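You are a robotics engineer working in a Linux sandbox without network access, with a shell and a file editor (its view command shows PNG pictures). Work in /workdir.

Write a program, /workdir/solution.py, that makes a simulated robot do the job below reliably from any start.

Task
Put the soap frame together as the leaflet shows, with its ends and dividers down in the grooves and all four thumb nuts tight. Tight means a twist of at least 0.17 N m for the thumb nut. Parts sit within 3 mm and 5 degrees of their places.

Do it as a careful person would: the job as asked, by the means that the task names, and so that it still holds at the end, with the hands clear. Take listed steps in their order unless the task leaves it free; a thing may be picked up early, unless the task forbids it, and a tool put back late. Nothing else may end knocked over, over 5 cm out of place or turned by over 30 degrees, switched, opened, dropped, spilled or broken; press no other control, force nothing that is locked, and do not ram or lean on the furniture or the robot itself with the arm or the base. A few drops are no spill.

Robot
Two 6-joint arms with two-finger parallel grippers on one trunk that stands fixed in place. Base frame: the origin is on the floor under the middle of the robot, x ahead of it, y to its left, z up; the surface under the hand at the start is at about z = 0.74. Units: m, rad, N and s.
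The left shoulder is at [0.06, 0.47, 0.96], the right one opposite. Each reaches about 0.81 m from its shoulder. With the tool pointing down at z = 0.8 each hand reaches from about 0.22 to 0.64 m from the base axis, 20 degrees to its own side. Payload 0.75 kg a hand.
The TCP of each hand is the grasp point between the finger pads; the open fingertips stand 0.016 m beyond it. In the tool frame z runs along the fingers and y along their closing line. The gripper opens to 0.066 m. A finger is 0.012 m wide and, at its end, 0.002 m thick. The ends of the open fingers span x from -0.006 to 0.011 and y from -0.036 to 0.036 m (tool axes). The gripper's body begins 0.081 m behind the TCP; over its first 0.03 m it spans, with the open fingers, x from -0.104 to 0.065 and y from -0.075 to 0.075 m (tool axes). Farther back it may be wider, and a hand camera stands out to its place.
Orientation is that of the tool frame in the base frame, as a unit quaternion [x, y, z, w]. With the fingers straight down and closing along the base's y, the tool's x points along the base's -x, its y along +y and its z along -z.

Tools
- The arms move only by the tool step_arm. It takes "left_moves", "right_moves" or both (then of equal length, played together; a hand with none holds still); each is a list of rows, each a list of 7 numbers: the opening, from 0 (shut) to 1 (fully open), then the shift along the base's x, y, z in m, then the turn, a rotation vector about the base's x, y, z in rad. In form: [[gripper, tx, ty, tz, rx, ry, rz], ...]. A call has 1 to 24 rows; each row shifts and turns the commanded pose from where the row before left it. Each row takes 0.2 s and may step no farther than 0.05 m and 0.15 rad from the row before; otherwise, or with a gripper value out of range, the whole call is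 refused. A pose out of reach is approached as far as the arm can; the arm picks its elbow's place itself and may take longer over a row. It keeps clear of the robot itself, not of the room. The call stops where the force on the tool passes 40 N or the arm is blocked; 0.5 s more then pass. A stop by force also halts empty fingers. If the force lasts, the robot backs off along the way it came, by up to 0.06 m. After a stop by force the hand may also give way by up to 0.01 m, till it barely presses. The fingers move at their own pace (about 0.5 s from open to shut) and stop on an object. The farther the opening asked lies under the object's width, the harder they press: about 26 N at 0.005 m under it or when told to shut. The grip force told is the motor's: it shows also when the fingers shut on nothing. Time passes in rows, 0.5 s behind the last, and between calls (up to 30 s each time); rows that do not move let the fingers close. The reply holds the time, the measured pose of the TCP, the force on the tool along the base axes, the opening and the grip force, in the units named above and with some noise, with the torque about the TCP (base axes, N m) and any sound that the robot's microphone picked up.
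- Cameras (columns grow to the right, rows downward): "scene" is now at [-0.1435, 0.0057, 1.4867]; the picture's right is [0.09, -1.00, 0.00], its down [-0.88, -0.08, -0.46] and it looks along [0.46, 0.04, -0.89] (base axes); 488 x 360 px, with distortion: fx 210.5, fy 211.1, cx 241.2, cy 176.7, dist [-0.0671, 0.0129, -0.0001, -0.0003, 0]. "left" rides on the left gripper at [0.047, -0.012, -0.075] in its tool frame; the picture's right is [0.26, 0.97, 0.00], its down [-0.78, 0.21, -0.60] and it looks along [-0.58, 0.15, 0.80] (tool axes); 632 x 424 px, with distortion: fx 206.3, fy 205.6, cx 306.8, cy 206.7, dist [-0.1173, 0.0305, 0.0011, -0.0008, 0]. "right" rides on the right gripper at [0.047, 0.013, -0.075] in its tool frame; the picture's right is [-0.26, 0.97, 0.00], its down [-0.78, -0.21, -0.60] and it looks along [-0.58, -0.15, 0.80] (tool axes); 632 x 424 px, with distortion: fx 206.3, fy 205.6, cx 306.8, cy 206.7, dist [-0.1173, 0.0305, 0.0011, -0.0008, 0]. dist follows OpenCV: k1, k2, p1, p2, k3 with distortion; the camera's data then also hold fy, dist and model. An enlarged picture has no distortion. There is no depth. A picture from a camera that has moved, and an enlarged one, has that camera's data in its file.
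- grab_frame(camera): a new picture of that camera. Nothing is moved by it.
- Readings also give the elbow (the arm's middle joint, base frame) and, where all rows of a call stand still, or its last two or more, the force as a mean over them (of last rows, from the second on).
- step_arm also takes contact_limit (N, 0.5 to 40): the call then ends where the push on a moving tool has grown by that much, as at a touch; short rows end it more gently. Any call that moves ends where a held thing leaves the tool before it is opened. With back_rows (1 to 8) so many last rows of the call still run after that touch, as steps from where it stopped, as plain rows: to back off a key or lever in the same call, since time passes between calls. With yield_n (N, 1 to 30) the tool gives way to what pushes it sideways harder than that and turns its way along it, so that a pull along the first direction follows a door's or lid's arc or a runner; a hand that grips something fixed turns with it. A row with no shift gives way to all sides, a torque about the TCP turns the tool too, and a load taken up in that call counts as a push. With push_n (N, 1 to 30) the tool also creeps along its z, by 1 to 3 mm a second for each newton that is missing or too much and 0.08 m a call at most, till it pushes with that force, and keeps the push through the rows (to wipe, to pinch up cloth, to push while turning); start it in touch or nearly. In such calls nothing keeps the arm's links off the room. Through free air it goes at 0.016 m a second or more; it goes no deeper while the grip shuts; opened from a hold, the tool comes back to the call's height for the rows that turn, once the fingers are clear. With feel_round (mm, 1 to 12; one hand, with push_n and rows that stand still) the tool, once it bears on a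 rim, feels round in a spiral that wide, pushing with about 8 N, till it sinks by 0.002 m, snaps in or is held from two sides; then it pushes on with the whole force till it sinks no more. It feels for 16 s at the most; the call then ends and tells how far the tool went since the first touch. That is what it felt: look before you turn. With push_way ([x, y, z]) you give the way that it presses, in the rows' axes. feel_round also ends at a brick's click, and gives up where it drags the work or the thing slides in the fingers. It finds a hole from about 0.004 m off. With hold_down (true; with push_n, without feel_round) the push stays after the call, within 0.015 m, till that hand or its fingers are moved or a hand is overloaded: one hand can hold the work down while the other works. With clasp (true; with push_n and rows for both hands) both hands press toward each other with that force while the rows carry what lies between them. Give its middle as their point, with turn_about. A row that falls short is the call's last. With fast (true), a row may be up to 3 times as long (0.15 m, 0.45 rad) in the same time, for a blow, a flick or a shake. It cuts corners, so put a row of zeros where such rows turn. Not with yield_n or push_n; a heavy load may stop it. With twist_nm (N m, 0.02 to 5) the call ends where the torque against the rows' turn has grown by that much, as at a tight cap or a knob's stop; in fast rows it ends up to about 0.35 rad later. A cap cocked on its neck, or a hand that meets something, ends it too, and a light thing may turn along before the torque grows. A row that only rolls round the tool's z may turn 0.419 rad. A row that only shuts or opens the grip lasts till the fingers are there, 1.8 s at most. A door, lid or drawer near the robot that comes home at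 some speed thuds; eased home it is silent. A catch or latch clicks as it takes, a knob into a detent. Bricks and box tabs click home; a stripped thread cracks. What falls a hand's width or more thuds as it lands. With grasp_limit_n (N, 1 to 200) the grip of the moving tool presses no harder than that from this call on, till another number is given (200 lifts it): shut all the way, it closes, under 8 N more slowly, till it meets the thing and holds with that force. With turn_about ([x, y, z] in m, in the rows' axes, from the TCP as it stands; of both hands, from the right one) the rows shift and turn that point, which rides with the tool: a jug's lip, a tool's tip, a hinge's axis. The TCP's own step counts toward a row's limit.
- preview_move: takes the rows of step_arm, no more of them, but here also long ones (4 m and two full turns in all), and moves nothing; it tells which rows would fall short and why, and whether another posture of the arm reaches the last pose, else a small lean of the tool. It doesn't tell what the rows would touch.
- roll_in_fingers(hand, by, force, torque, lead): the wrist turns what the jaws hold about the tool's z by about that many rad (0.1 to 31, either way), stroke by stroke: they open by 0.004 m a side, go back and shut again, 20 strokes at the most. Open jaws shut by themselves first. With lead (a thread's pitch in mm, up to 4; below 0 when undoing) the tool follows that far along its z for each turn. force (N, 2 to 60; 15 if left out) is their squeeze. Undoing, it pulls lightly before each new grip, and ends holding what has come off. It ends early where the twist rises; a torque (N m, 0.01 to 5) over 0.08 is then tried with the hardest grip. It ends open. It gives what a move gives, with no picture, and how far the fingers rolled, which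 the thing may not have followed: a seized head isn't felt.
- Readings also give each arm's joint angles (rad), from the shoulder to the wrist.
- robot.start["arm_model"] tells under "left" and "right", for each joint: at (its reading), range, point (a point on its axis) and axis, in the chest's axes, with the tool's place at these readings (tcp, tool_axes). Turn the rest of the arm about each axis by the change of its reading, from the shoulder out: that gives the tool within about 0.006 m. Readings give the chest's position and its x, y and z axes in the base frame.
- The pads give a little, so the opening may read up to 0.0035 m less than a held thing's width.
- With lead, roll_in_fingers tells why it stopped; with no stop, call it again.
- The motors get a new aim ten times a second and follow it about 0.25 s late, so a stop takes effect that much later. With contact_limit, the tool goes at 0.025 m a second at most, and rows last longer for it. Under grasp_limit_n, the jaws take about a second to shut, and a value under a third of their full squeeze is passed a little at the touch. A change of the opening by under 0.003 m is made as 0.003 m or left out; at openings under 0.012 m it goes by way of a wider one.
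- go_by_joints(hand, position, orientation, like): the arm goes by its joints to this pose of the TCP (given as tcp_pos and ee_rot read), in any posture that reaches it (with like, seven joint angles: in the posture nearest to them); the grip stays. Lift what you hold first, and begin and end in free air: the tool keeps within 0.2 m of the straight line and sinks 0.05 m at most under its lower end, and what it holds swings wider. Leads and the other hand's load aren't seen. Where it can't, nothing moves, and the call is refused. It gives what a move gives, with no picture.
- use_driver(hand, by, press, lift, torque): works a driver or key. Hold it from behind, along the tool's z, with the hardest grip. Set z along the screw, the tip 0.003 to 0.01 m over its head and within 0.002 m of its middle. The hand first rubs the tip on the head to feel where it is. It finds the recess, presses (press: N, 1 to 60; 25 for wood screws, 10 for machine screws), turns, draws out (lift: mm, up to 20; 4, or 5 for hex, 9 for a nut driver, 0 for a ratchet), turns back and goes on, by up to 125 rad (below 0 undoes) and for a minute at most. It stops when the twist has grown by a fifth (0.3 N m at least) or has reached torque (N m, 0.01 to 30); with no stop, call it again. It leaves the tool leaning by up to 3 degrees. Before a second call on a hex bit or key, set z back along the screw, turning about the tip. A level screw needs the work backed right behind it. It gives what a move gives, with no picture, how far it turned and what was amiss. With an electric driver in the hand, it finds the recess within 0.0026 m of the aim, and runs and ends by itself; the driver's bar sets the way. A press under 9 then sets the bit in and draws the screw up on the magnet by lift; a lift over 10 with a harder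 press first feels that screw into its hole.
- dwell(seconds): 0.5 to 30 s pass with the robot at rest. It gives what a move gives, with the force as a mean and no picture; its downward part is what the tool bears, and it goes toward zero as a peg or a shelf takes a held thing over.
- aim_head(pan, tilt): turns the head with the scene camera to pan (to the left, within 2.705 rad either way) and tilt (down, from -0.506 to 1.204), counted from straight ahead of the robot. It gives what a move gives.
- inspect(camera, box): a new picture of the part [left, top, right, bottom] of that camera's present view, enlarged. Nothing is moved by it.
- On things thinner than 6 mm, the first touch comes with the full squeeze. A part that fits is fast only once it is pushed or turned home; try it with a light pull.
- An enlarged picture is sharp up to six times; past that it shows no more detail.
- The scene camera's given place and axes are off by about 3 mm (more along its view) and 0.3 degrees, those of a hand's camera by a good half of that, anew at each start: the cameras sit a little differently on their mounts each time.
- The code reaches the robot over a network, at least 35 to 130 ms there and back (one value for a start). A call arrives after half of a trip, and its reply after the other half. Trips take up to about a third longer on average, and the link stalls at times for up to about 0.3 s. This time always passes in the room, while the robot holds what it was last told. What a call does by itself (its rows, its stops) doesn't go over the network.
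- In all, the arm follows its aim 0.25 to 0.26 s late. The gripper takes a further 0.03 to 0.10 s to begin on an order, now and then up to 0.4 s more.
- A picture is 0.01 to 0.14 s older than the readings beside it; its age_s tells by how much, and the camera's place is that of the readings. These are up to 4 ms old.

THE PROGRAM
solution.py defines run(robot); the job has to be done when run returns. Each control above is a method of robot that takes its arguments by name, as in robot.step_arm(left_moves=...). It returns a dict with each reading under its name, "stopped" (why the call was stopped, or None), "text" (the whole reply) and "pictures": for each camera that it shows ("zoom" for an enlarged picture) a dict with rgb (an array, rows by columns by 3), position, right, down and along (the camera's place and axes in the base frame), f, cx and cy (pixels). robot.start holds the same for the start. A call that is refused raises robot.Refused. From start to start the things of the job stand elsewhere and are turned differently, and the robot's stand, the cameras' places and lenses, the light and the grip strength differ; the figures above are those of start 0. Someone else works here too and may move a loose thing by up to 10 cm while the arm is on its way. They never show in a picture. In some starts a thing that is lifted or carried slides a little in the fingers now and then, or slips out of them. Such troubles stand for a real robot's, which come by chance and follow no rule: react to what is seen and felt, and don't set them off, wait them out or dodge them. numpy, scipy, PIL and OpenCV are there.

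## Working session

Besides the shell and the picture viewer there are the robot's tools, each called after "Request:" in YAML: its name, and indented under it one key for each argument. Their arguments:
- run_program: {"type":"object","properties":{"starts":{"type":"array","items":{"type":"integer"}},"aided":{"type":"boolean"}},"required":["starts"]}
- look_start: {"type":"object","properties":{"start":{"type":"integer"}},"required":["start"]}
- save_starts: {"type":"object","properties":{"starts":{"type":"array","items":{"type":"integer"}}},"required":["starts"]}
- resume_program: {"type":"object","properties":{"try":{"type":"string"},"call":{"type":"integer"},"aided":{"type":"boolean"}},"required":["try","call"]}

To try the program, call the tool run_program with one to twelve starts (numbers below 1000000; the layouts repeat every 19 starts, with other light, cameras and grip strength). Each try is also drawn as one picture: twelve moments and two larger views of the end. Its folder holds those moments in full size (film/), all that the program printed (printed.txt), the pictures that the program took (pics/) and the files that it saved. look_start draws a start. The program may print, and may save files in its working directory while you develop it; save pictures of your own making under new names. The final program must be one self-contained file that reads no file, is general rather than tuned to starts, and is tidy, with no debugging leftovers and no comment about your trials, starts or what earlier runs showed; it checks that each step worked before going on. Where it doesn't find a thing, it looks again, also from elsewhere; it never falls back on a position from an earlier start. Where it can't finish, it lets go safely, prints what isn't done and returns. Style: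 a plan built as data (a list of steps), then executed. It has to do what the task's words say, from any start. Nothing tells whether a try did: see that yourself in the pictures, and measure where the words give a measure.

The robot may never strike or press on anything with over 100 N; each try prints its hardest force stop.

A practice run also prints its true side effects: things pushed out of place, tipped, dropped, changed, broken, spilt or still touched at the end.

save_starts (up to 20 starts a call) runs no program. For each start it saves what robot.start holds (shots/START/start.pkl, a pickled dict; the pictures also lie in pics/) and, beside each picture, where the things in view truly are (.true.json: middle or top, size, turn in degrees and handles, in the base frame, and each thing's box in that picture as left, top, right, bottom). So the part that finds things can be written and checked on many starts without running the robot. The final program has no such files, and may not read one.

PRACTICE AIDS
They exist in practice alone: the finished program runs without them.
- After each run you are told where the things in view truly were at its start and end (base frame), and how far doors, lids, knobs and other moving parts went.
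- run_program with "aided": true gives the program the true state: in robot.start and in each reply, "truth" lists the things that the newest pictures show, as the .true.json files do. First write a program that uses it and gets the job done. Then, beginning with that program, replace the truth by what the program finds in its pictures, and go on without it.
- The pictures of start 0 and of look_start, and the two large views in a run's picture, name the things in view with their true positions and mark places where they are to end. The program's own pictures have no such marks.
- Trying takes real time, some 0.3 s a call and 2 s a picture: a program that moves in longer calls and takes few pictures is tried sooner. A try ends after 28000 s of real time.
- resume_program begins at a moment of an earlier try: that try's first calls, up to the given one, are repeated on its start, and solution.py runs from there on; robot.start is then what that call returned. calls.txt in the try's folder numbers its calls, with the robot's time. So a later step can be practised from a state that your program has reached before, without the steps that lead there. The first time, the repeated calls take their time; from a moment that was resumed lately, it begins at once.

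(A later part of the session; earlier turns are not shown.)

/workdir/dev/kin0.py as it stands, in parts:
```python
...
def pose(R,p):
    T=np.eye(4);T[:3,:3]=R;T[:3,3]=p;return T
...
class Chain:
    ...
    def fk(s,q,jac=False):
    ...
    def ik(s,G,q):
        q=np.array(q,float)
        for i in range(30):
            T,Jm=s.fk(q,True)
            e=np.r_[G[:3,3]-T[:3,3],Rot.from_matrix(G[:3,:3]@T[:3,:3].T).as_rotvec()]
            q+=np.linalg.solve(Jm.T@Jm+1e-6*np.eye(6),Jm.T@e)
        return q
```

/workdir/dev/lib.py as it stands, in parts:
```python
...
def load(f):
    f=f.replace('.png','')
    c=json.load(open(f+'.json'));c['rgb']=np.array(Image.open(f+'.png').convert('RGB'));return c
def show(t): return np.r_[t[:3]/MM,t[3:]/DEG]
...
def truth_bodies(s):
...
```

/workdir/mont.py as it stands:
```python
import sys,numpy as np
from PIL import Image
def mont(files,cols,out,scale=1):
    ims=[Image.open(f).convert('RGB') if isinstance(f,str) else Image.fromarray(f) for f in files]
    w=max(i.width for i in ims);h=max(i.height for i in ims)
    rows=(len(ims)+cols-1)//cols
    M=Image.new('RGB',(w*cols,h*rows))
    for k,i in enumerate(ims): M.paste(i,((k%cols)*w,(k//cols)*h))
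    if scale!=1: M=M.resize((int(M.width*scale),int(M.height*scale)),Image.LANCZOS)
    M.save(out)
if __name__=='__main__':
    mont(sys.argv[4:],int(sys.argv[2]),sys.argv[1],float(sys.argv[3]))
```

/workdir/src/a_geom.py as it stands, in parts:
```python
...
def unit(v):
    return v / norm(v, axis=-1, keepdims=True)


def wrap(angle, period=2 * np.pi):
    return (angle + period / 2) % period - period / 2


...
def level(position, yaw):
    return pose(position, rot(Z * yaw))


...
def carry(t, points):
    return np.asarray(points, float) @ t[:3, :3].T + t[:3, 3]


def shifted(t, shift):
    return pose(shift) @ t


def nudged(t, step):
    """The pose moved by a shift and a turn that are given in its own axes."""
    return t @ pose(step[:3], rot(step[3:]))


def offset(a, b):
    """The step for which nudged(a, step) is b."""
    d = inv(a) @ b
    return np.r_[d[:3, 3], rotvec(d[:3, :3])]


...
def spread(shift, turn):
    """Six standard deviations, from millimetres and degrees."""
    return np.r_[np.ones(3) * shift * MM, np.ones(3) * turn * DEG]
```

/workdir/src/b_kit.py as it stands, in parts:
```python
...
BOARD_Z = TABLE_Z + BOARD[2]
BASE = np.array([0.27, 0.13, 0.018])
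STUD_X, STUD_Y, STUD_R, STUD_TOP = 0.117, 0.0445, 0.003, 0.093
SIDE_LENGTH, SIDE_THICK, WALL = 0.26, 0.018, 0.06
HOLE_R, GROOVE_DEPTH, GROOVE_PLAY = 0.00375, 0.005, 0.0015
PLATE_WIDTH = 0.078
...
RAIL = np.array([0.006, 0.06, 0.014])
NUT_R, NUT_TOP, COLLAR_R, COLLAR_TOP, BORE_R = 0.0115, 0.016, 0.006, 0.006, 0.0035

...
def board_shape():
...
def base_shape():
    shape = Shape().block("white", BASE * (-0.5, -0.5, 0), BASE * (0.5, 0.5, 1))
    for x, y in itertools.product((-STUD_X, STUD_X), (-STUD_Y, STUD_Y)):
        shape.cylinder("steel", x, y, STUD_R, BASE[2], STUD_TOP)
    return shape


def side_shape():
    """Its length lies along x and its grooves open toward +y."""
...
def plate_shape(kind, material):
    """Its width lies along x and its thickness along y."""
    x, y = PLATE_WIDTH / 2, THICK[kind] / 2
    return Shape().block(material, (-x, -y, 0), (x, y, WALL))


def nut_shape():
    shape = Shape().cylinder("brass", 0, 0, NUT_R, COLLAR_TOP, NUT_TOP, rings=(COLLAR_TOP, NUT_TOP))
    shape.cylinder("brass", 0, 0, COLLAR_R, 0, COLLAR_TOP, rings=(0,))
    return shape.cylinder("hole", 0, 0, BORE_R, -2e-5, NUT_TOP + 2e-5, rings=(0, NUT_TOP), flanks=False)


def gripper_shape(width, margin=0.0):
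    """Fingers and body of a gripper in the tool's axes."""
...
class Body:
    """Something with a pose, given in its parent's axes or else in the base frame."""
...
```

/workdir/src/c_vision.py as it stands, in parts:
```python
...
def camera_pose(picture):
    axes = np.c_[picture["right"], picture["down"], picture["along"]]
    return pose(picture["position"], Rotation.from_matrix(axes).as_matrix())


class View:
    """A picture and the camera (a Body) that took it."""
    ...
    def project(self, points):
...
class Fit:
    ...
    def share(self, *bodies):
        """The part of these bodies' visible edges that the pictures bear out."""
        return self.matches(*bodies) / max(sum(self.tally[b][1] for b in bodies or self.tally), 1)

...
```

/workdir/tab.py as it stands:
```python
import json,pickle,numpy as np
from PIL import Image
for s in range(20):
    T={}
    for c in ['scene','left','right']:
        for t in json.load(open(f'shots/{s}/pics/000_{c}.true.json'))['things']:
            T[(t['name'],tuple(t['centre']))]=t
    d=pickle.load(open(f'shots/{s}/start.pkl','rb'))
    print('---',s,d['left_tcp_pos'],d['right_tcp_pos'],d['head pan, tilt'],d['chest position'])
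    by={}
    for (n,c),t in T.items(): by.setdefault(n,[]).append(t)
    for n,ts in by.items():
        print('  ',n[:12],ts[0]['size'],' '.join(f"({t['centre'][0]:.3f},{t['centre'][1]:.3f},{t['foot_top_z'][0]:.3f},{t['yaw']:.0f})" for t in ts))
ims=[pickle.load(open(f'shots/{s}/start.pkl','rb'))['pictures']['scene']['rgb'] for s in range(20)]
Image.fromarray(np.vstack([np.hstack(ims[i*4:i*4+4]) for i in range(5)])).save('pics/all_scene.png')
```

View /workdir/pics/m.png

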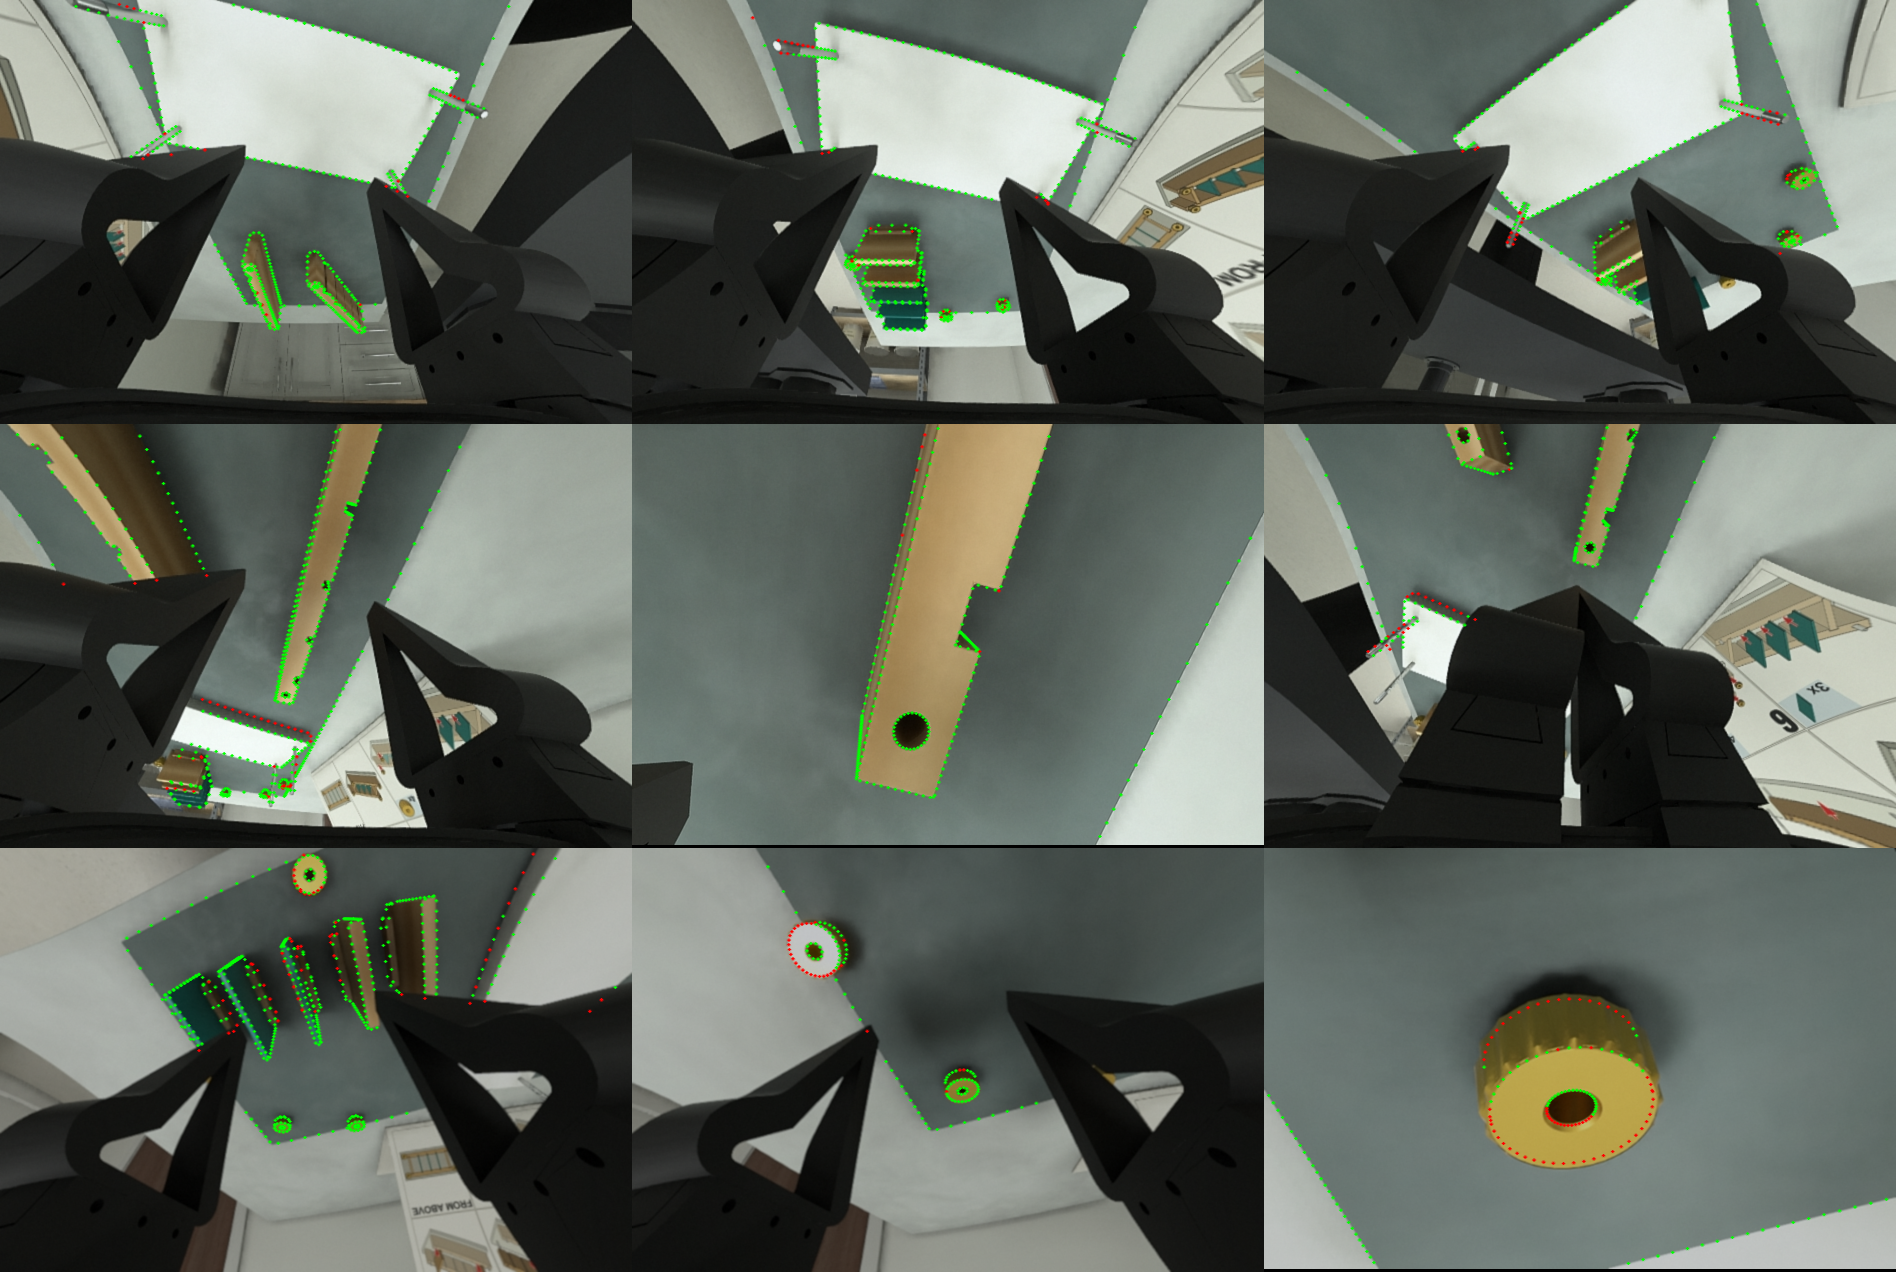

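```bash
cd /workdir/dev; cat > t3.py <<'E'
import lib
from lib import *
B=[Body(k,p) for k,p in pickle.load(open('B0.pkl','rb'))]
d='/workdir/runs/003_start0/pics/'
P=[load(d+n) for n in ('003_scene','009_zoom','010_zoom','011_zoom','004_zoom','007_zoom','008_zoom')]
head=Body('head',camera_pose(P[0]))
V=[View(p,Body('cam',inv(head.pose)@camera_pose(p),head)) for p in P[1:]]
Fit(V,B,B,{head:spread(4,0.4)})
L={b:spread([1,1,0],[0,0,0.4*(b.kind!='nut')]) for b in B if b.kind!='board'};L[head]=spread(2,.2)
for n,name,h,f,mount,T,w in pickle.load(open('hv.pkl','rb')):
    if n in (3,120,122,124,126,128,132,133,135,136,138,140,141,144,145):
        if name!='inspect': hand=Body('hand',T);L[hand]=spread(1,.3);m=mount
        V.append(View(load(f),Body('cam',m,hand)))
def rebuild():
    S={"board": lib.board_shape(), "base": lib.base_shape(), "side": lib.side_shape(), "nut": lib.nut_shape(),"end": lib.plate_shape("end", "wood"), "divider": lib.plate_shape("divider", "teal")}
    for b in B: b.shape=S[b.kind]
def score():
    rebuild()
    f=Fit(V,B,B,L,wide=False)
    jac,off,w,step=f.last
    p=((w>0.1)*np.exp(-0.5*(off-(jac@step)[:,None])**2/0.5)).max(1)
    return p.mean()*1000
def scan(setter,vals):
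    sc=[]
    for v in vals:
        exec(setter%v,lib.__dict__); sc.append(score())
    print(setter,' '.join(f'{v*1000:.2f}:{s:.1f}' for v,s in zip(vals,sc)),flush=True)
    exec(setter%vals[int(np.argmax(sc))],lib.__dict__);score()
if __name__=='__main__':
  scan('BASE[2]=%f',np.array([17,18,19,20,21,22])*MM)
  scan('STUD_X=%f',np.array([116.5,117,117.5,118])*MM)
  scan('STUD_Y=%f',np.array([43.5,43.75,44,44.25,44.5])*MM)
  scan('NUT_R=%f',np.array([11.5,11.75,12,12.25])*MM)
  scan('COLLAR_TOP=%f',np.array([5,6,7,8])*MM)
  scan('BORE_R=%f',np.array([2.8,3,3.2,3.5,4])*MM)
  scan('HOLE_R=%f',np.array([3.6,3.7,3.75,3.8,3.9,4])*MM)
  scan('GROOVE_PLAY=%f',np.array([1,1.2,1.4,1.6,1.8,2])*MM)
  scan('GROOVE_DEPTH=%f',np.array([4.6,4.8,5,5.2])*MM)
  scan('v=%f;GROOVES["end"]=(-v,v)',np.array([93.5,94,94.5,95])*MM)
  scan('v=%f;GROOVES["divider"]=(-v,0,v)',np.array([45.5,45.75,46,46.25,46.5])*MM)
  pickle.dump([(b.kind,b.pose) for b in B],open('B0.pkl','wb'))
  for b in B: print(b.kind,show(offset(B[-1].pose,b.pose)))
E
time OMP_NUM_THREADS=1 python3 t3.py
```

```text
BASE[2]=%f 17.00:594.7 18.00:616.4 19.00:628.5 20.00:621.1 21.00:597.3 22.00:571.1
STUD_X=%f 116.50:619.7 117.00:629.0 117.50:628.5 118.00:626.9
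STUD_Y=%f 43.50:627.0 43.75:633.3 44.00:636.5 44.25:635.1 44.50:629.8
NUT_R=%f 11.50:636.5 11.75:642.2 12.00:646.8 12.25:651.6
COLLAR_TOP=%f 5.00:652.0 6.00:651.7 7.00:650.0 8.00:646.7
BORE_R=%f 2.80:650.7 3.00:651.5 3.20:652.1 3.50:652.0 4.00:649.8
HOLE_R=%f 3.60:650.4 3.70:651.6 3.75:652.1 3.80:652.3 3.90:651.8 4.00:649.8
GROOVE_PLAY=%f 1.00:647.4 1.20:649.8 1.40:651.6 1.60:652.7 1.80:652.5 2.00:650.2
GROOVE_DEPTH=%f 4.60:649.5 4.80:650.8 5.00:652.7 5.20:652.1
v=%f;GROOVES["end"]=(-v,v) 93.50:646.3 94.00:652.7 94.50:650.2 95.00:647.3
v=%f;GROOVES["divider"]=(-v,0,v) 45.50:647.3 45.75:649.7 46.00:652.8 46.25:653.5 46.50:652.3
base [  40.46    7.26    0.     -0.     -0.   -104.83]
side [-320.83  -55.69    0.      0.      0.   -154.62]
side [-282.01   89.87   -0.     -0.      0.     -0.37]
end [184.93 -79.75  -0.     0.     0.    89.91]
end [231.07 -79.59   0.     0.     0.    90.09]
divider [277.09 -79.4   -0.     0.    -0.    89.76]
divider [323.25 -79.65   0.     0.     0.    89.79]
divider [369.3  -79.63   0.     0.     0.    89.74]
nut [374.09 109.45  -0.    -0.    -0.   -73.08]
nut [ 268.16  147.17   -0.      0.      0.   -119.08]
nut [414.43  -3.59   0.     0.     0.   -26.08]
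nut [ 246.   -154.77    0.      0.      0.      0.92]
board [0. 0. 0. 0. 0. 0.]
real	1m5.572s
user	1m3.152s
sys	0m1.089s
```

```bash
cd /workdir/dev; cat > t4.py <<'E'
from lib import *
SL=np.array([.06,.47]);SR=np.array([.06,-.47])
def D(p): return '%2.0f/%2.0f'%(norm(p[:2]-SL)*100,norm(p[:2]-SR)*100)
def tilt(p,u,S,off=0):
    for th in range(0,91,5):
        if min(norm(p[:2]+s*u[:2]*(off+.2*np.sin(th*DEG))-S) for s in(1,-1))<.592: return th
    return 99
for s in range(19):
    B=truth_bodies(s);b=[x for x in B if x.kind=='base'][0].pose
    print(s,'studs',*[D(carry(b,[x,y,0])) for x in(-.117,.117) for y in(-.044,.044)],'|sidetilt',*[tilt(carry(b,[0,y,0]),b[:3,0],SL) for y in(-.044,.044)],
      '|grooveL',*[tilt(carry(b,[x,0,0]),b[:3,1],SL,.02) for x in(-.094,0,.094)],'R',*[tilt(carry(b,[x,0,0]),b[:3,1],SR,.02) for x in(-.094,0,.094)],'|nuts',*[D(x.place) for x in B if x.kind=='nut'],'|sides',*[D(x.place)[:2] for x in B if x.kind=='side'])
L=pickle.load(open('/workdir/runs/004_start0/log.pkl','rb'))
v=np.array([l[4]['left_tcp_pos'] for l in L[2:118] if l[1]=='step_arm'])
print(np.unique(v[:,0]*1000)[:25],np.unique(v[:,2]*1000)[:25])
g=np.array([show(gap(camera_pose(load(f))@inv(m0),T@mount@inv(m0))) for m0 in [pickle.load(open('hv.pkl','rb'))[0][4]] for n,name,h,f,mount,T,w in pickle.load(open('hv.pkl','rb')) if n<119 and n not in(41,44)])
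print(g.std(0))
E
python3 t4.py
```

```text
0 studs 59/79 62/71 38/73 43/64 |sidetilt 0 0 |grooveL 0 0 0 R 50 35 25 |nuts 82/54 76/63 80/43 58/45 |sides 31 45
1 studs 57/55 49/62 71/73 65/78 |sidetilt 25 0 |grooveL 0 0 25 R 0 30 99 |nuts 48/76 77/60 90/42 84/67 |sides 34 47
2 studs 39/80 46/84 55/60 61/66 |sidetilt 0 0 |grooveL 0 0 0 R 99 99 25 |nuts 76/66 64/78 82/34 80/51 |sides 26 45
3 studs 36/87 44/91 50/66 56/71 |sidetilt 0 0 |grooveL 0 0 0 R 99 99 99 |nuts 68/71 46/58 71/34 75/49 |sides 35 55
4 studs 36/87 44/87 42/63 50/63 |sidetilt 0 0 |grooveL 0 0 0 R 99 99 99 |nuts 84/54 74/64 69/66 52/52 |sides 37 54
5 studs 46/70 52/74 64/50 69/56 |sidetilt 0 5 |grooveL 0 0 30 R 99 15 0 |nuts 73/65 88/28 89/23 96/48 |sides 36 52
6 studs 60/74 54/69 49/93 40/89 |sidetilt 0 0 |grooveL 0 0 0 R 99 99 99 |nuts 62/42 46/64 67/69 83/37 |sides 28 50
7 studs 33/82 41/86 50/61 55/66 |sidetilt 0 0 |grooveL 0 0 0 R 99 99 40 |nuts 46/91 52/78 66/65 69/61 |sides 21 39
8 studs 52/75 58/68 38/64 46/55 |sidetilt 0 0 |grooveL 0 0 0 R 40 15 0 |nuts 63/53 74/55 56/78 79/51 |sides 19 33
9 studs 60/73 65/65 41/64 48/55 |sidetilt 0 0 |grooveL 0 0 0 R 25 10 0 |nuts 82/43 69/71 80/59 72/63 |sides 35 50
10 studs 32/84 40/88 47/63 53/67 |sidetilt 0 0 |grooveL 0 0 0 R 99 99 99 |nuts 73/64 82/51 54/73 60/70 |sides 24 46
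11 studs 63/58 59/52 45/77 39/72 |sidetilt 0 0 |grooveL 0 0 0 R 0 25 99 |nuts 62/72 88/56 93/51 86/27 |sides 43 51
12 studs 52/70 45/67 43/91 35/89 |sidetilt 0 0 |grooveL 0 0 0 R 99 99 99 |nuts 63/83 71/39 62/77 76/67 |sides 37 55
13 studs 49/57 41/64 60/75 53/80 |sidetilt 0 0 |grooveL 0 0 0 R 10 45 99 |nuts 85/38 78/64 68/64 82/33 |sides 38 45
14 studs 61/69 67/63 48/55 56/48 |sidetilt 0 15 |grooveL 10 0 0 R 20 0 0 |nuts 92/34 82/55 71/50 94/47 |sides 40 33
15 studs 70/68 63/62 57/86 49/82 |sidetilt 20 0 |grooveL 20 0 0 R 35 99 99 |nuts 42/66 61/54 75/59 78/28 |sides 35 53
16 studs 47/89 56/90 52/65 60/67 |sidetilt 0 0 |grooveL 0 0 0 R 99 99 99 |nuts 70/63 73/53 58/47 79/58 |sides 27 40
17 studs 36/73 33/82 58/78 56/86 |sidetilt 0 0 |grooveL 0 0 0 R 60 70 99 |nuts 76/67 74/60 50/61 85/58 |sides 39 47
18 studs 58/76 64/70 44/61 52/54 |sidetilt 0 0 |grooveL 0 0 0 R 65 15 0 |nuts 80/62 92/52 82/43 88/56 |sides 32 45
[408.7 408.8 409.8 410.9 411.7 412.7 413.7 414.7 415.6 415.7 416.1 416.2 416.3 416.5 416.6 416.9 417.  417.1 417.2 417.3 417.4 417.5 417.6 417.7 417.8] [888.3 888.4 889.  889.1 889.2 889.3 889.6 889.7 889.9 890.7 890.8 890.9 891.  891.3 891.4 891.5 892.4 892.5 893.1 893.3 893.4 893.6 893.9 894.2 894.7]
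[0.16 0.1  0.13 0.02 0.03 0.03]
```

```bash
cd /workdir/dev; python3 - <<'E'
import pickle,numpy as np
from kin0 import *
np.set_printoptions(precision=1,suppress=True,linewidth=200)
L=pickle.load(open('/workdir/runs/004_start0/log.pkl','rb'))
for h in('left','right'):
  ch=Chain(L[0][4],h)
  qp=np.array(L[0][4][h+'_joint angles'])[J]
  R0=Rot.from_quat(L[0][4][h+'_ee_rot'])
  T0=pose(R0.as_matrix(),L[0][4][h+'_tcp_pos'])
  q0=ch.ik(T0,qp); _,Jm=ch.fk(q0,True)
  w=(Rot.from_quat([0,1,0,0])*R0.inv()).as_rotvec()
  x=np.linalg.lstsq(Jm[3:][:,[0,1]],w,rcond=None)[0]; print(w*1000,x*1000)
  dp=Jm[:3]@np.array([x[0],x[1]*.6,x[1]*.4,0,0,0]);print(dp*1000)
  for n,name,tag,k,r,c,t in L[1:]:
    if name=='step_arm' and h+'_moves' in k:
        q=np.array(r[h+'_joint angles'])[J]
        T=pose(Rot.from_quat(r[h+'_ee_rot']).as_matrix(),r[h+'_tcp_pos'])
        qc=ch.ik(pose((Rot.from_quat(c[h][1])*R0.inv()*Rot.from_quat([0,1,0,0])).as_matrix(),c[h][0]+dp),q)
        if n%3==0 or n>115 or n<3: print(n,tag,'cmd-q',(qc-q)*1000,'dq',(q-qp)*1000)
        qp=q
for s in range(20):
    d=pickle.load(open(f'/workdir/shots/{s}/start.pkl','rb'))
    print(s,*[Rot.from_matrix(np.array(d['arm_model'][h]['tool_axes']).T@np.diag([-1,1,-1])).as_rotvec()*1000 for h in('left','right')],end='; ')
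E
```

```text
[-12. -10.   4.] [ -4.  -15.6]
[1.7 0.5 5.7]
2 go cmd-q [ -4.1  -1.7 -17.6  -0.3  -2.3   5.2] dq [-129.  359. -110.  -16. -252. 1182.]
6 zero cmd-q [ -4.1  -1.7 -17.6  -0.3  -2.3   5.2] dq [0. 0. 0. 0. 0. 0.]
12 step01 cmd-q [ -6.8  -2.7 -18.   -0.2   7.1   0.2] dq [ -4.   6. -11.   0.   3.  -4.]
15 step0-1 cmd-q [ -1.4 -13.2  -5.   -0.2   1.6   5.8] dq [ 0.  0.  5.  0. -2.  0.]
18 step0-1 cmd-q [ -0.9 -24.6  -8.3  -0.3  -0.7   4.4] dq [ 3.  1. 12.  0. -4.  3.]
21 step0-1 cmd-q [ -1.4 -27.7  -9.   -0.4   1.2   5. ] dq [ 4. -7.  9.  0. -4.  1.]
24 step0-1 cmd-q [ -0.7 -30.8  -6.   -0.4  -0.7   4.8] dq [ 2. -6.  9.  0. -2.  2.]
33 step01 cmd-q [ -7.1  -7.7 -18.6  -0.3   5.7   0.2] dq [-2.  0. -9.  0.  4. -4.]
36 step11 cmd-q [ -6.1 -17.1  -4.6  -0.3  -1.    1.3] dq [-4.  0.  3.  0.  0. -5.]
39 step11 cmd-q [ -7.2 -26.4  -6.8  -0.3  -0.5  -1.6] dq [-3.  0. 11.  0. -5. -1.]
42 step1-1 cmd-q [ -4.2 -26.4 -13.8  -0.3   1.5   3.4] dq [ 0.  0.  2.  0.  0. -1.]
45 step1-1 cmd-q [ -1.1 -17.1 -18.6  -0.3   6.    4.3] dq [  3.   0. -11.   0.   2.   4.]
54 step1-1 cmd-q [ -1.5   1.6 -24.2  -0.4   8.2   3.6] dq [ 4.  3. -3.  0.  1.  4.]
57 step11 cmd-q [-7.3 -8.2 -9.3 -0.4  1.1 -0.1] dq [ 0.  0.  2.  0.  0. -2.]
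60 step11 cmd-q [ -8.2 -17.9  -4.8  -0.4  -0.8  -0.9] dq [-1.  0.  9.  0. -4. -3.]
63 step21 cmd-q [ -7.1 -24.7  -7.2  -0.3   4.3   0.1] dq [0. 0. 0. 0. 0. 0.]
66 step21 cmd-q [ -5.1 -28.6 -14.4  -0.3   7.4   2. ] dq [-2.  0.  0.  0.  5. -2.]
75 step2-1 cmd-q [ -5.1 -21.7  -6.6  -0.3  -1.3   2.2] dq [ 0.  0.  3.  0. -5.  0.]
78 step2-1 cmd-q [ -5.1 -17.6  -4.7  -0.4  -1.3   2.4] dq [ 0.  0.  3.  0. -5.  0.]
81 step2-1 cmd-q [ -5.1 -13.4 -12.   -0.4   1.8   2.5] dq [ 0.  0. 10.  0. -9.  0.]
84 step21 cmd-q [ -5.1 -13.4 -12.   -0.4   6.8   2.5] dq [ 0.  0.  0.  0. -2.  0.]
87 step21 cmd-q [ -5.1 -17.6 -15.7  -0.4   3.7   2.4] dq [ 0.  0. -3.  0.  7.  0.]
96 yaw1 cmd-q [ -5.1 -21.4 -18.   -0.5   5.3   4.3] dq [0. 0. 0. 0. 0. 0.]
99 yaw-1 cmd-q [ -5.1 -21.5 -17.9  -0.4   5.1  -5.7] dq [0. 0. 0. 0. 0. 0.]
102 yaw-1 cmd-q [ -5.1 -21.6 -17.7   1.6   4.9  -8.8] dq [0. 0. 0. 0. 0. 0.]
105 yaw-1 cmd-q [ -5.2 -21.7 -17.5   1.7   5.6  -6.8] dq [ 0.  0.  0.  0. -1. -3.]
108 yaw-1 cmd-q [ -5.2 -21.8 -17.4   1.8   5.4 -11.9] dq [ 0.  0.  0.  0.  2. -3.]
116 yaw1 cmd-q [ -5.2 -21.7 -17.5  -0.3   5.6   2.2] dq [0. 0. 0. 0. 0. 5.]
117 yaw1 cmd-q [ -5.1 -21.7 -17.6  -0.3   5.7   0.2] dq [0. 0. 0. 0. 0. 7.]
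119 yawbig cmd-q [ -5.6 -27.3  -9.    1.5   2.8  -8. ] dq [  -3.    0.    1.    7.   -9. -783.]
121 yawbig cmd-q [ -5.3 -25.2 -15.2  -2.3   8.4  -5.7] dq [  -5.   -2.    6.   16.   -5. -796.]
123 yawbig cmd-q [ -3.6 -19.4 -12.2  -4.2   2.1  -0.6] dq [  -5.    0.  -13.   10.   19. -796.]
125 yawbig cmd-q [ -3.5  -9.2 -11.1  -4.8  -4.6   0.4] dq [   0.   -2.  -15.    0.   24. -786.]
127 yawbig cmd-q [ -1.1  -7.5  -8.9  -1.6 -10.8  -3.2] dq [   1.    4.  -12.  -12.   18. -776.]
129  cmd-q [  1.4   4.9 -32.    0.2   9.6   6.4] dq [-719. -149.  251.    3. -114.  319.]
131  cmd-q [  1.4   4.7 -11.9  -1.2  -2.3   4.9] dq [   0.   70.   47.    2. -125.    0.]
134  cmd-q [ -4.    4.  -20.   -3.2  -0.8   5.6] dq [ 292.   70. -113.    5.   47.  285.]
137  cmd-q [ -2.  -30.2 -12.4  -5.9  -6.2   9.6] dq [ -2. -30. -77.   2. 139.  -2.]
[ 14. -10.  -4.] [ -4.  -17.2]
[ 2.1 -0.2  6.6]
1  cmd-q [ -8.2 -16.9  -0.7   4.5  -9.9  -8.6] dq [-367. -386.  524.    3. -141. -360.]
139  cmd-q [ -5.1   1.1 -11.2  -1.5 -15.   -0.6] dq [ 369.  541. -314.    0. -231.  365.]
142  cmd-q [  1.2  -3.4 -11.    4.3  -4.4  -1.3] dq [-339.   94. -154.    0.   55. -334.]
143  cmd-q [-1.8  2.  -5.9  3.1 -7.9 -3. ] dq [   3.  128.   68.    2. -203.    0.]
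0 [11.4 10.5 -3.1] [-13.7   9.8   3.7]; 1 [14.   7.4 -4.7] [-10.7  11.6   2.4]; 2 [12.   9.7 -3.5] [-12.6  10.3   5.5]; 3 [ 8.2 13.  -2.3] [-14.5   5.5   5. ]; 4 [10.3 11.3 -0.5] [-14.    9.4   4.1]; 5 [17.1  9.4 -4.9] [-2.5 12.2  0.5]; 6 [ 8.5 12.2 -2.4] [-16.    8.8   4.6]; 7 [ 7.8 16.  -2.2] [-13.7   9.1   5.7]; 8 [13.1 10.  -2.7] [-14.8   8.2   4. ]; 9 [14.1  8.  -3.1] [-10.9  10.    4.4]; 10 [12.5  9.5 -2.6] [-13.3   7.1   4.1]; 11 [14.8 10.2 -5.4] [-7.9 13.8  2.3]; 12 [11.8 11.7 -2.5] [-12.   12.    5.4]; 13 [12.7  9.8 -2.4] [-10.3  12.8   4.2]; 14 [15.4  7.2 -4.8] [-2.8 15.   0.8]; 15 [12.9 11.  -2.9] [-9.7 11.5  1.9]; 16 [12.6 12.2 -3.1] [-13.1   9.6   4.7]; 17 [12.3 12.2 -1.8] [-14.   10.3   4.6]; 18 [15.6  6.4 -5.2] [-9.  12.5  2.5]; 19 [ 9.4 11.7 -2.7] [-14.3  10.2   3.8]; 
```

```bash
cd /workdir/src; python3 - <<'E'
s=open('b_kit.py').read()
s=s.replace("0.13, 0.018])","0.13, 0.019])").replace("0.117, 0.0445,","0.117, 0.044,").replace("0.00375, 0.005, 0.0015","0.0038, 0.005, 0.0016").replace("0.0115, 0.016, 0.006, 0.006, 0.0035","0.012, 0.016, 0.006, 0.006, 0.0032").replace("-0.079)","-0.08)")
open('b_kit.py','w').write(s)
E
cat > e_arm.py <<'E'
# ---------------------------------------------------------------- the arms

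JOINTS = [0, 1, 3, 4, 5, 6]
FULL_OPENING = 0.066
DOWN = np.diag([-1.0, 1.0, -1.0])


def angle_about(axis, a, b):
    """The turn about the axis that takes direction a toward direction b."""
    return np.arctan2(axis @ np.cross(a, b), a @ b - (a @ axis) * (b @ axis))


class Chain:
    """Kinematics of one arm: waist, shoulder, elbow and a wrist whose three axes meet."""

    def __init__(self, start, name):
        model = start["arm_model"][name]
        chest = pose(start["chest position"], Rotation.from_matrix(np.transpose(start["chest axes"])).as_matrix())
        self.zero = np.array(model["at"])[JOINTS]
        self.limits = np.array(model["range"])[JOINTS]
        self.points = carry(chest, model["point"])[JOINTS]
        self.axes = unit(np.array(model["axis"])[JOINTS]) @ chest[:3, :3].T
        self.tool = chest @ pose(model["tcp"], Rotation.from_matrix(np.transpose(model["tool_axes"])).as_matrix())
        self.shoulder, self.elbow, self.wrist = self.points[[1, 2, 4]]
        self.wrist_in_tool = carry(inv(self.tool), self.wrist)
        self.upper, self.fore = norm(self.elbow - self.shoulder), norm(self.wrist - self.elbow)

    def links(self, q):
        moved = [np.eye(4)]
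        for axis, point, turn in zip(self.axes, self.points, q - self.zero):
            r = rot(axis * turn)
            moved.append(moved[-1] @ pose(point - r @ point, r))
        return moved[1:]

    def forward(self, q):
        return self.links(q)[-1] @ self.tool

    def spare(self, tool):
        """How much farther the wrist could get from the shoulder at this tool pose."""
        return self.upper + self.fore - norm(carry(tool, self.wrist_in_tool) - self.shoulder)

    def inverse(self, tool):
        a = self.axes
        to = carry(tool, self.wrist_in_tool) - self.shoulder
        waist = angle_about(a[0], self.wrist - self.shoulder, to)
        cosine = (to @ to - self.upper ** 2 - self.fore ** 2) / (2 * self.upper * self.fore)
        bend = angle_about(a[2], self.elbow - self.shoulder, self.wrist - self.elbow)
        elbow = np.copysign(np.arccos(np.clip(cosine, -1, 1)), bend) - bend
        bent = self.elbow + rot(a[2] * elbow) @ (self.wrist - self.elbow) - self.shoulder
        shoulder = angle_about(a[1], bent, rot(-a[0] * waist) @ to)
        rest = (rot(a[0] * waist) @ rot(a[1] * shoulder) @ rot(a[2] * elbow)).T @ tool[:3, :3] @ self.tool[:3, :3].T
        forearm, fingers = a[3] * np.sign(a[3] @ (self.wrist - self.elbow)), self.tool[:3, 2]
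        bend = angle_about(a[4], forearm, fingers)
        pitch = np.copysign(np.arccos(np.clip(forearm @ rest @ fingers, -1, 1)), bend) - bend
        twist = angle_about(a[3], rot(a[4] * pitch) @ fingers, rest @ fingers)
        rest = (rot(a[3] * twist) @ rot(a[4] * pitch)).T @ rest
        roll = angle_about(a[5], self.tool[:3, 0], rest @ self.tool[:3, 0])
        return wrap(self.zero + (waist, shoulder, elbow, twist, pitch, roll))

    def reaches(self, tool, spare=0.012):
        if not spare < self.spare(tool) < 0.45:
            return False
        q = self.inverse(tool)
        return q[4] > 0.25 and ((q > self.limits[:, 0] + 0.15) & (q < self.limits[:, 1] - 0.15)).all()


class Hand(Body):
    """One arm.  Its pose is where the tool truly is: the reading plus the error last seen.

    Friction lets each joint trail its command by up to `friction`; the commands lead by that
    much in the way that the joint is to go, on top of its steady `sag`.
    """

    def __init__(self, link, name):
        super().__init__("hand")
        self.link, self.name = link, name
        start = link.robot.start
        self.chain = Chain(start, name)
        self.error = np.zeros(6)
        self.friction = np.array([3.0, 13.0, 6.0, 1.0, 3.5, 3.0]) / 1000
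        self.lead, self.sag = np.zeros(6), np.zeros(6)
        self.opening = start[name + "_width"]
        self.width = None
        self.take_reading(start)
        self.aim = self.read
        self.camera = Body("camera", inv(self.read) @ camera_pose(start["pictures"][name]), self)
        self.held = None

    def heading(self, tool):
        to = carry(tool, self.chain.wrist_in_tool) - self.chain.shoulder
        return rot(Z * np.arctan2(to[1], to[0]))

    def with_error(self, tool, sign):
        shift, turn = sign * self.error.reshape(2, 3) @ self.heading(tool).T
        return pose(tool[:3, 3] + shift, rot(turn) @ tool[:3, :3])

    def reading_at(self, tool):
        """What the motors would read with the tool truly at this pose."""
        guess = self.with_error(tool, -1)
        return guess @ inv(self.with_error(guess, 1)) @ tool

    def learn_error(self):
        self.error = (gap(self.read, self.pose).reshape(2, 3) @ self.heading(self.read)).ravel()

    def take_reading(self, reply):
        self.read = pose(reply[self.name + "_tcp_pos"], Rotation.from_quat(reply[self.name + "_ee_rot"]).as_matrix())
        self.q = self.chain.inverse(self.read)
        self.pose = self.with_error(self.read, 1)
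        width = reply[self.name + "_width"]
        if width != self.width:
            self.width, self.shape = width, gripper_shape(width, margin=1 * MM)

    def reaches(self, tool, spare=0.012):
        return self.chain.reaches(self.reading_at(tool), spare)

    def rows(self, aims):
        rows = []
        for aim in aims:
            step = gap(self.aim, aim)
            n = int(max(norm(step[:3]) / 0.045, norm(step[3:]) / 0.14)) + 1
            rows += [[float(v) for v in (np.clip(self.opening / FULL_OPENING, 0, 1), *step / n)]] * n
            self.aim = aim
        return rows

    def send(self, aims, **options):
        rows = self.rows(aims)
        for first in range(0, len(rows), 24):
            reply = self.link.call("step_arm", **{self.name + "_moves": rows[first:first + 24]}, **options)
            if reply["stopped"]:
                self.rejoin()
                return reply["stopped"]
        return None

    def rejoin(self):
        """Takes up the command again after the robot has moved it by itself."""
        self.lead = np.zeros(6)
        self.aim = self.chain.forward(self.q + self.sag)

    def path(self, goals, pace):
        """Joint angles along straight lines through the goals, `pace` metres apart at most."""
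        path, here = [self.q], self.read
        for goal in map(self.reading_at, goals):
            first, last = path[-1], self.chain.inverse(goal)
            n = int(max(norm(goal[:3, 3] - here[:3, 3]) / pace, abs(last - first).max() / 0.13)) + 1
            for t in np.arange(1, n + 1) / n:
                turned = rot(t * gap(here, goal)[3:]) @ here[:3, :3]
                if abs(last - first)[3:].max() > 1:
                    turned = self.chain.forward(first + t * (last - first))[:3, :3]
                path.append(self.chain.inverse(pose((1 - t) * here[:3, 3] + t * goal[:3, 3], turned)))
            here = goal
        return np.array(path)

    def move(self, *goals, pace=0.035, free=True, **options):
        """Goes through the goals; `free` says that nothing will be touched."""
        path, aims = self.path(goals, pace), []
        anchor = path[0]
        for q in path[1:]:
            going = abs(q - anchor) > 0.0015
            self.lead = np.where(going, np.sign(q - anchor) * self.friction, self.lead)
            anchor = np.where(going, q, anchor)
            aims.append(self.chain.forward(q + self.sag + self.lead))
        stopped = self.send(aims, **options)
        if free and not stopped:
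            self.learn_sag()
        return stopped

    def learn_sag(self):
        self.sag = self.chain.inverse(self.aim) - self.q - self.lead

    def settle(self, goal, slack, point=(0, 0, 0), tries=8):
        """Creeps on till the tool's `point` is within `slack` (base axes) of where the goal has it."""
        tip = pose(point)
        for _ in range(tries):
            miss = gap(self.pose @ tip, goal @ tip) / slack
            if abs(miss).max() < 1:
                return True
            effect = np.transpose([gap(self.chain.forward(self.q) @ tip, self.chain.forward(self.q + 1e-4 * e) @ tip)
                                   for e in np.eye(6)]) / 1e-4 / slack[:, None]
            before, lead = self.q, self.lead
            step = self.easiest_step(effect, miss)
            self.lead = np.where(step != 0, np.sign(step) * self.friction, lead)
            push = step + self.lead - lead
            self.send([self.chain.forward(self.chain.inverse(self.aim) + push)])
            self.link.note("settle", miss * slack, step, push, self.q - before, self.friction)  # DEV
            turned_back = step * lead < 0
            lost = (push - (self.q - before)) * np.sign(step)
            self.friction += turned_back * 0.4 * (np.clip(lost / 2, 0.0005, 0.03) - self.friction)
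            self.lead = np.sign(self.lead) * self.friction
            self.learn_sag()
        return abs(gap(self.pose @ tip, goal @ tip) / slack).max() < 1

    def easiest_step(self, effect, miss):
        """The joint step that best removes the miss, turning few sticky joints round."""
        options = []
        for chosen in itertools.product((0, 1), repeat=6):
            used = effect * chosen
            step = np.linalg.solve(used.T @ used + 100 * np.eye(6), used.T @ miss) * chosen
            upset = norm(effect, axis=0) * (0.12 * self.friction * (step * self.lead < 0) + 0.0002 * np.array(chosen))
            options.append((norm(effect @ step - miss) ** 2 + upset @ upset, step))
        return min(options, key=lambda option: option[0])[1]

    def grip(self, opening, **options):
        self.opening = opening
        return self.send([self.aim], **options)


E
cat > f_link.py <<'E'
class Link:
    """The robot's calls, with both hands kept up to date from the replies."""

    def __init__(self, robot):
        self.robot = robot
        self.log = []  # DEV
        self.n = 0  # DEV
        self.hands = [Hand(self, name) for name in ("left", "right")]

    def note(self, *what):  # DEV
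        self.log.append((self.n, *[np.copy(w) if isinstance(w, np.ndarray) else w for w in what]))  # DEV

    def call(self, name, **arguments):
        reply = getattr(self.robot, name)(**arguments)
        self.n += 1  # DEV
        self.last = reply  # DEV
        self.note("call", name, arguments, {k: v for k, v in reply.items() if k != "pictures"})  # DEV
        if "left_tcp_pos" in reply:
            for hand in self.hands:
                hand.take_reading(reply)
        return reply


class Eye:
    """One of the cameras."""

    def __init__(self, link, name, camera):
        self.link, self.name, self.camera = link, name, camera
        self.lens = View(link.robot.start["pictures"][name], camera)

    def wide(self):
        return View(self.link.call("grab_frame", camera=self.name)["pictures"][self.name], self.camera)

    def zoom(self, points, most=6.5):
        """An enlarged view that holds the points."""
        size = self.lens.size
        pixels = np.clip(self.lens.project(np.reshape(points, (-1, 3))), 0, size)
        half = size / 2 * np.clip(1.1 * (np.ptp(pixels, axis=0) / size).max(), 1 / most, 0.6)
        middle = np.clip((pixels.min(0) + pixels.max(0)) / 2, half, size - half)
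        box = [int(round(v)) for v in (*(middle - half), *(middle + half))]
        return View(self.link.call("inspect", camera=self.name, box=box)["pictures"]["zoom"], self.camera)


E
cd /workdir; cat > build.sh <<'E'
#!/bin/bash
# usage: build.sh [extra file]
cd /workdir; cat src/[a-y]_*.py dev/devtools.py $1 > solution.py; python3 -m py_compile solution.py
E
chmod +x build.sh
cat > dev/devtools.py <<'E'

import pickle, time
np.set_printoptions(precision=2,suppress=True,linewidth=200)
def show(t): return np.r_[t[:3]/MM,t[3:]/DEG]
KIND={'studded frame base':'base','grooved side':'side','end board':'end','divider':'divider','thumb nut':'nut','soap frame work board':'board'}
def from_truth(tr):
    return [Body(KIND[t['name']],level([*t['centre'][:2],BOARD_Z if KIND[t['name']]=='board' else t['foot_top_z'][0]],(t['yaw']+(90 if KIND[t['name']] in('end','divider') else 0))*DEG)) for t in tr if t['name'] in KIND]
E
cat > dev/x1.py <<'E'
def run(robot):
    link=Link(robot)
    try: exp(robot,link)
    finally: pickle.dump(link.log,open('log.pkl','wb'))
def exp(robot,link):
    L,R=link.hands
    B=from_truth(robot.start['truth']); base=B[0]
    head=Body('head',camera_pose(robot.start['pictures']['scene']))
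    S=Eye(link,'scene',head);E={h:Eye(link,h.name,h.camera) for h in (L,R)}
    def dn(p,yaw): return pose(p,rot(Z*yaw)@DOWN)
    for h in (L,R):
        h.move(dn([0.25,0.6 if h is L else -0.55,1.05],0))
    V=[S.zoom(carry(b.pose,b.shape.corners)) for b in (B[0],B[1],B[5],B[-1])]
    Fit(V,B,B,{head:spread(4,0.4)})
    F={b:spread([1,1,0],[0,0,0.4*(b.kind!='nut')]) for b in B};F[head]=spread(4,.4)
    Fit(V,B,B,F,wide=False)
    def look(h,s=(6,3),zoom=None):
        v=E[h].wide()
        f=Fit([v],B,B+[h],{h:spread(*s)});f=Fit([v],B,B+[h],{h:spread(2,1)});h.learn_error()
        link.note('view',h.name,h.pose,h.camera.local)
        if zoom is not None: E[h].zoom(zoom);link.note('view',h.name,h.pose,h.camera.local)
        print(link.n,'look',show(h.error),f.share())
    for h in (L,R):
        h.move(dn([0.4,0.135 if h is L else -0.2,0.92],0)); look(h)
        for w in (0.066,0.03,0.01):
            h.grip(w); E[h].wide(); link.note('fing',h.name,h.width)
            for sg in (-1,1):
                E[h].zoom(carry(h.pose,[[-0.01,sg*(w/2-0.004),0.016],[0.02,sg*(w/2+0.015),-0.01]])); link.note('fing',h.name,h.width)
        h.grip(0.066)
    R.move(dn([0.3,-0.45,1.0],0))
    for x,y,yaw in ((0.117,0.044,0),(0.117,-0.044,1.5),(0.117,0,3),(-0.117,-0.044,0),(-0.117,0.044,-0.7)):
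        p=carry(base.pose,[x,y,0.13])
        g=dn(p-rot(Z*yaw)@X*(0.045 if x<0 else 0.02),yaw)
        L.move(g);look(L,zoom=carry(base.pose,[[x+a,y+b,c] for a in(-.025,.025) for b in (-.03,.03) for c in (0,0.095)]))
    rng=np.random.default_rng(1)
    for P,yaw in (([0.45,0.135,0.89],-0.26),([0.33,0.3,0.89],1.2)):
        g=dn(P,yaw);L.move(g);print('move',show(gap(L.pose,g)))
        for i in range(10):
            n=link.n
            ok=L.settle(g,spread([.25,.25,1.5],[.4,.4,.15]),point=(0,0,0.055))
            print('settle',ok,link.n-n,show(gap(L.pose@pose((0,0,.055)),g@pose((0,0,.055)))),L.friction*1000)
            if i%3==2:
                for dz in (-0.004,-0.004,-0.015,0.023):
                    g=shifted(g,Z*dz);L.move(g,pace=0.004,free=False);print('  down',show(gap(L.pose@pose((0,0,.055)),g@pose((0,0,.055)))))
            g=nudged(g,rng.normal(size=6)*spread(1,0.3))
    # drag the base by a stud
    p=carry(base.pose,[0.117,-0.044,0.075]);g=dn(p,0)
    L.grip(0.04);L.move(shifted(g,Z*0.06));look(L,(3,1));L.move(g,pace=0.015);L.settle(g,spread(1.5,1));L.grip(0);print(link.last['text'])
    L.move(shifted(g,[0.04,0.15,0]),pace=0.008,free=False);print(link.last['text'], show(gap(L.pose,shifted(g,[0.04,0.15,0]))))
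    L.move(L.pose,free=False);L.grip(0.04);L.move(shifted(L.pose,Z*0.1));L.move(dn([0.25,0.6,1.05],0));S.wide()
E
./build.sh dev/x1.py; cd dev; python3 - <<'E'
from lib import *
d=pickle.load(open('/workdir/shots/0/start.pkl','rb'))
for h in('left','right'):
    c=Chain(d,h);rng=np.random.default_rng(0)
    for i in range(4):
        q=c.zero+rng.normal(size=6)*[.3,.3,.3,.5,.3,1]
        print((c.inverse(c.forward(q))-q)*1000,show(gap(c.forward(q),c.forward(c.inverse(c.forward(q))))))
    print(c.wrist_in_tool*1000,c.upper,c.fore)
E
```

```text
[-0.01 -0.01  0.01 -0.14  0.26  0.02] [-0.01  0.06  0.    0.02  0.   -0.  ]
[-0.04 -0.    0.06 -0.03 -0.05  0.01] [ 0.02  0.01 -0.02  0.   -0.    0.  ]
[-0.01  0.01  0.03  0.2  -0.22 -0.03] [ 0.03 -0.04 -0.01 -0.01 -0.01 -0.01]
[-0.   -0.01 -0.06 -0.15  0.31  0.08] [-0.02  0.05  0.02  0.01  0.   -0.01]
[  -0.11   -0.02 -199.73] 0.30587790047664454 0.29999526662932535
[-0.05  0.04 -0.05 -0.13  0.27 -0.02] [ 0.01 -0.06 -0.   -0.02  0.    0.  ]
[ 0.04  0.01  0.03 -0.03  0.02  0.06] [-0.02 -0.   -0.01 -0.   -0.   -0.  ]
[ 0.08 -0.07  0.16  0.13 -0.23  0.07] [ 0.01  0.07 -0.01  0.01 -0.01  0.01]
[-0.11  0.04  0.   -0.13  0.28 -0.08] [ 0.03 -0.08 -0.03 -0.01  0.    0.01]
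[  -0.06    0.06 -199.83] 0.3058461377882675 0.3000219658625014
```

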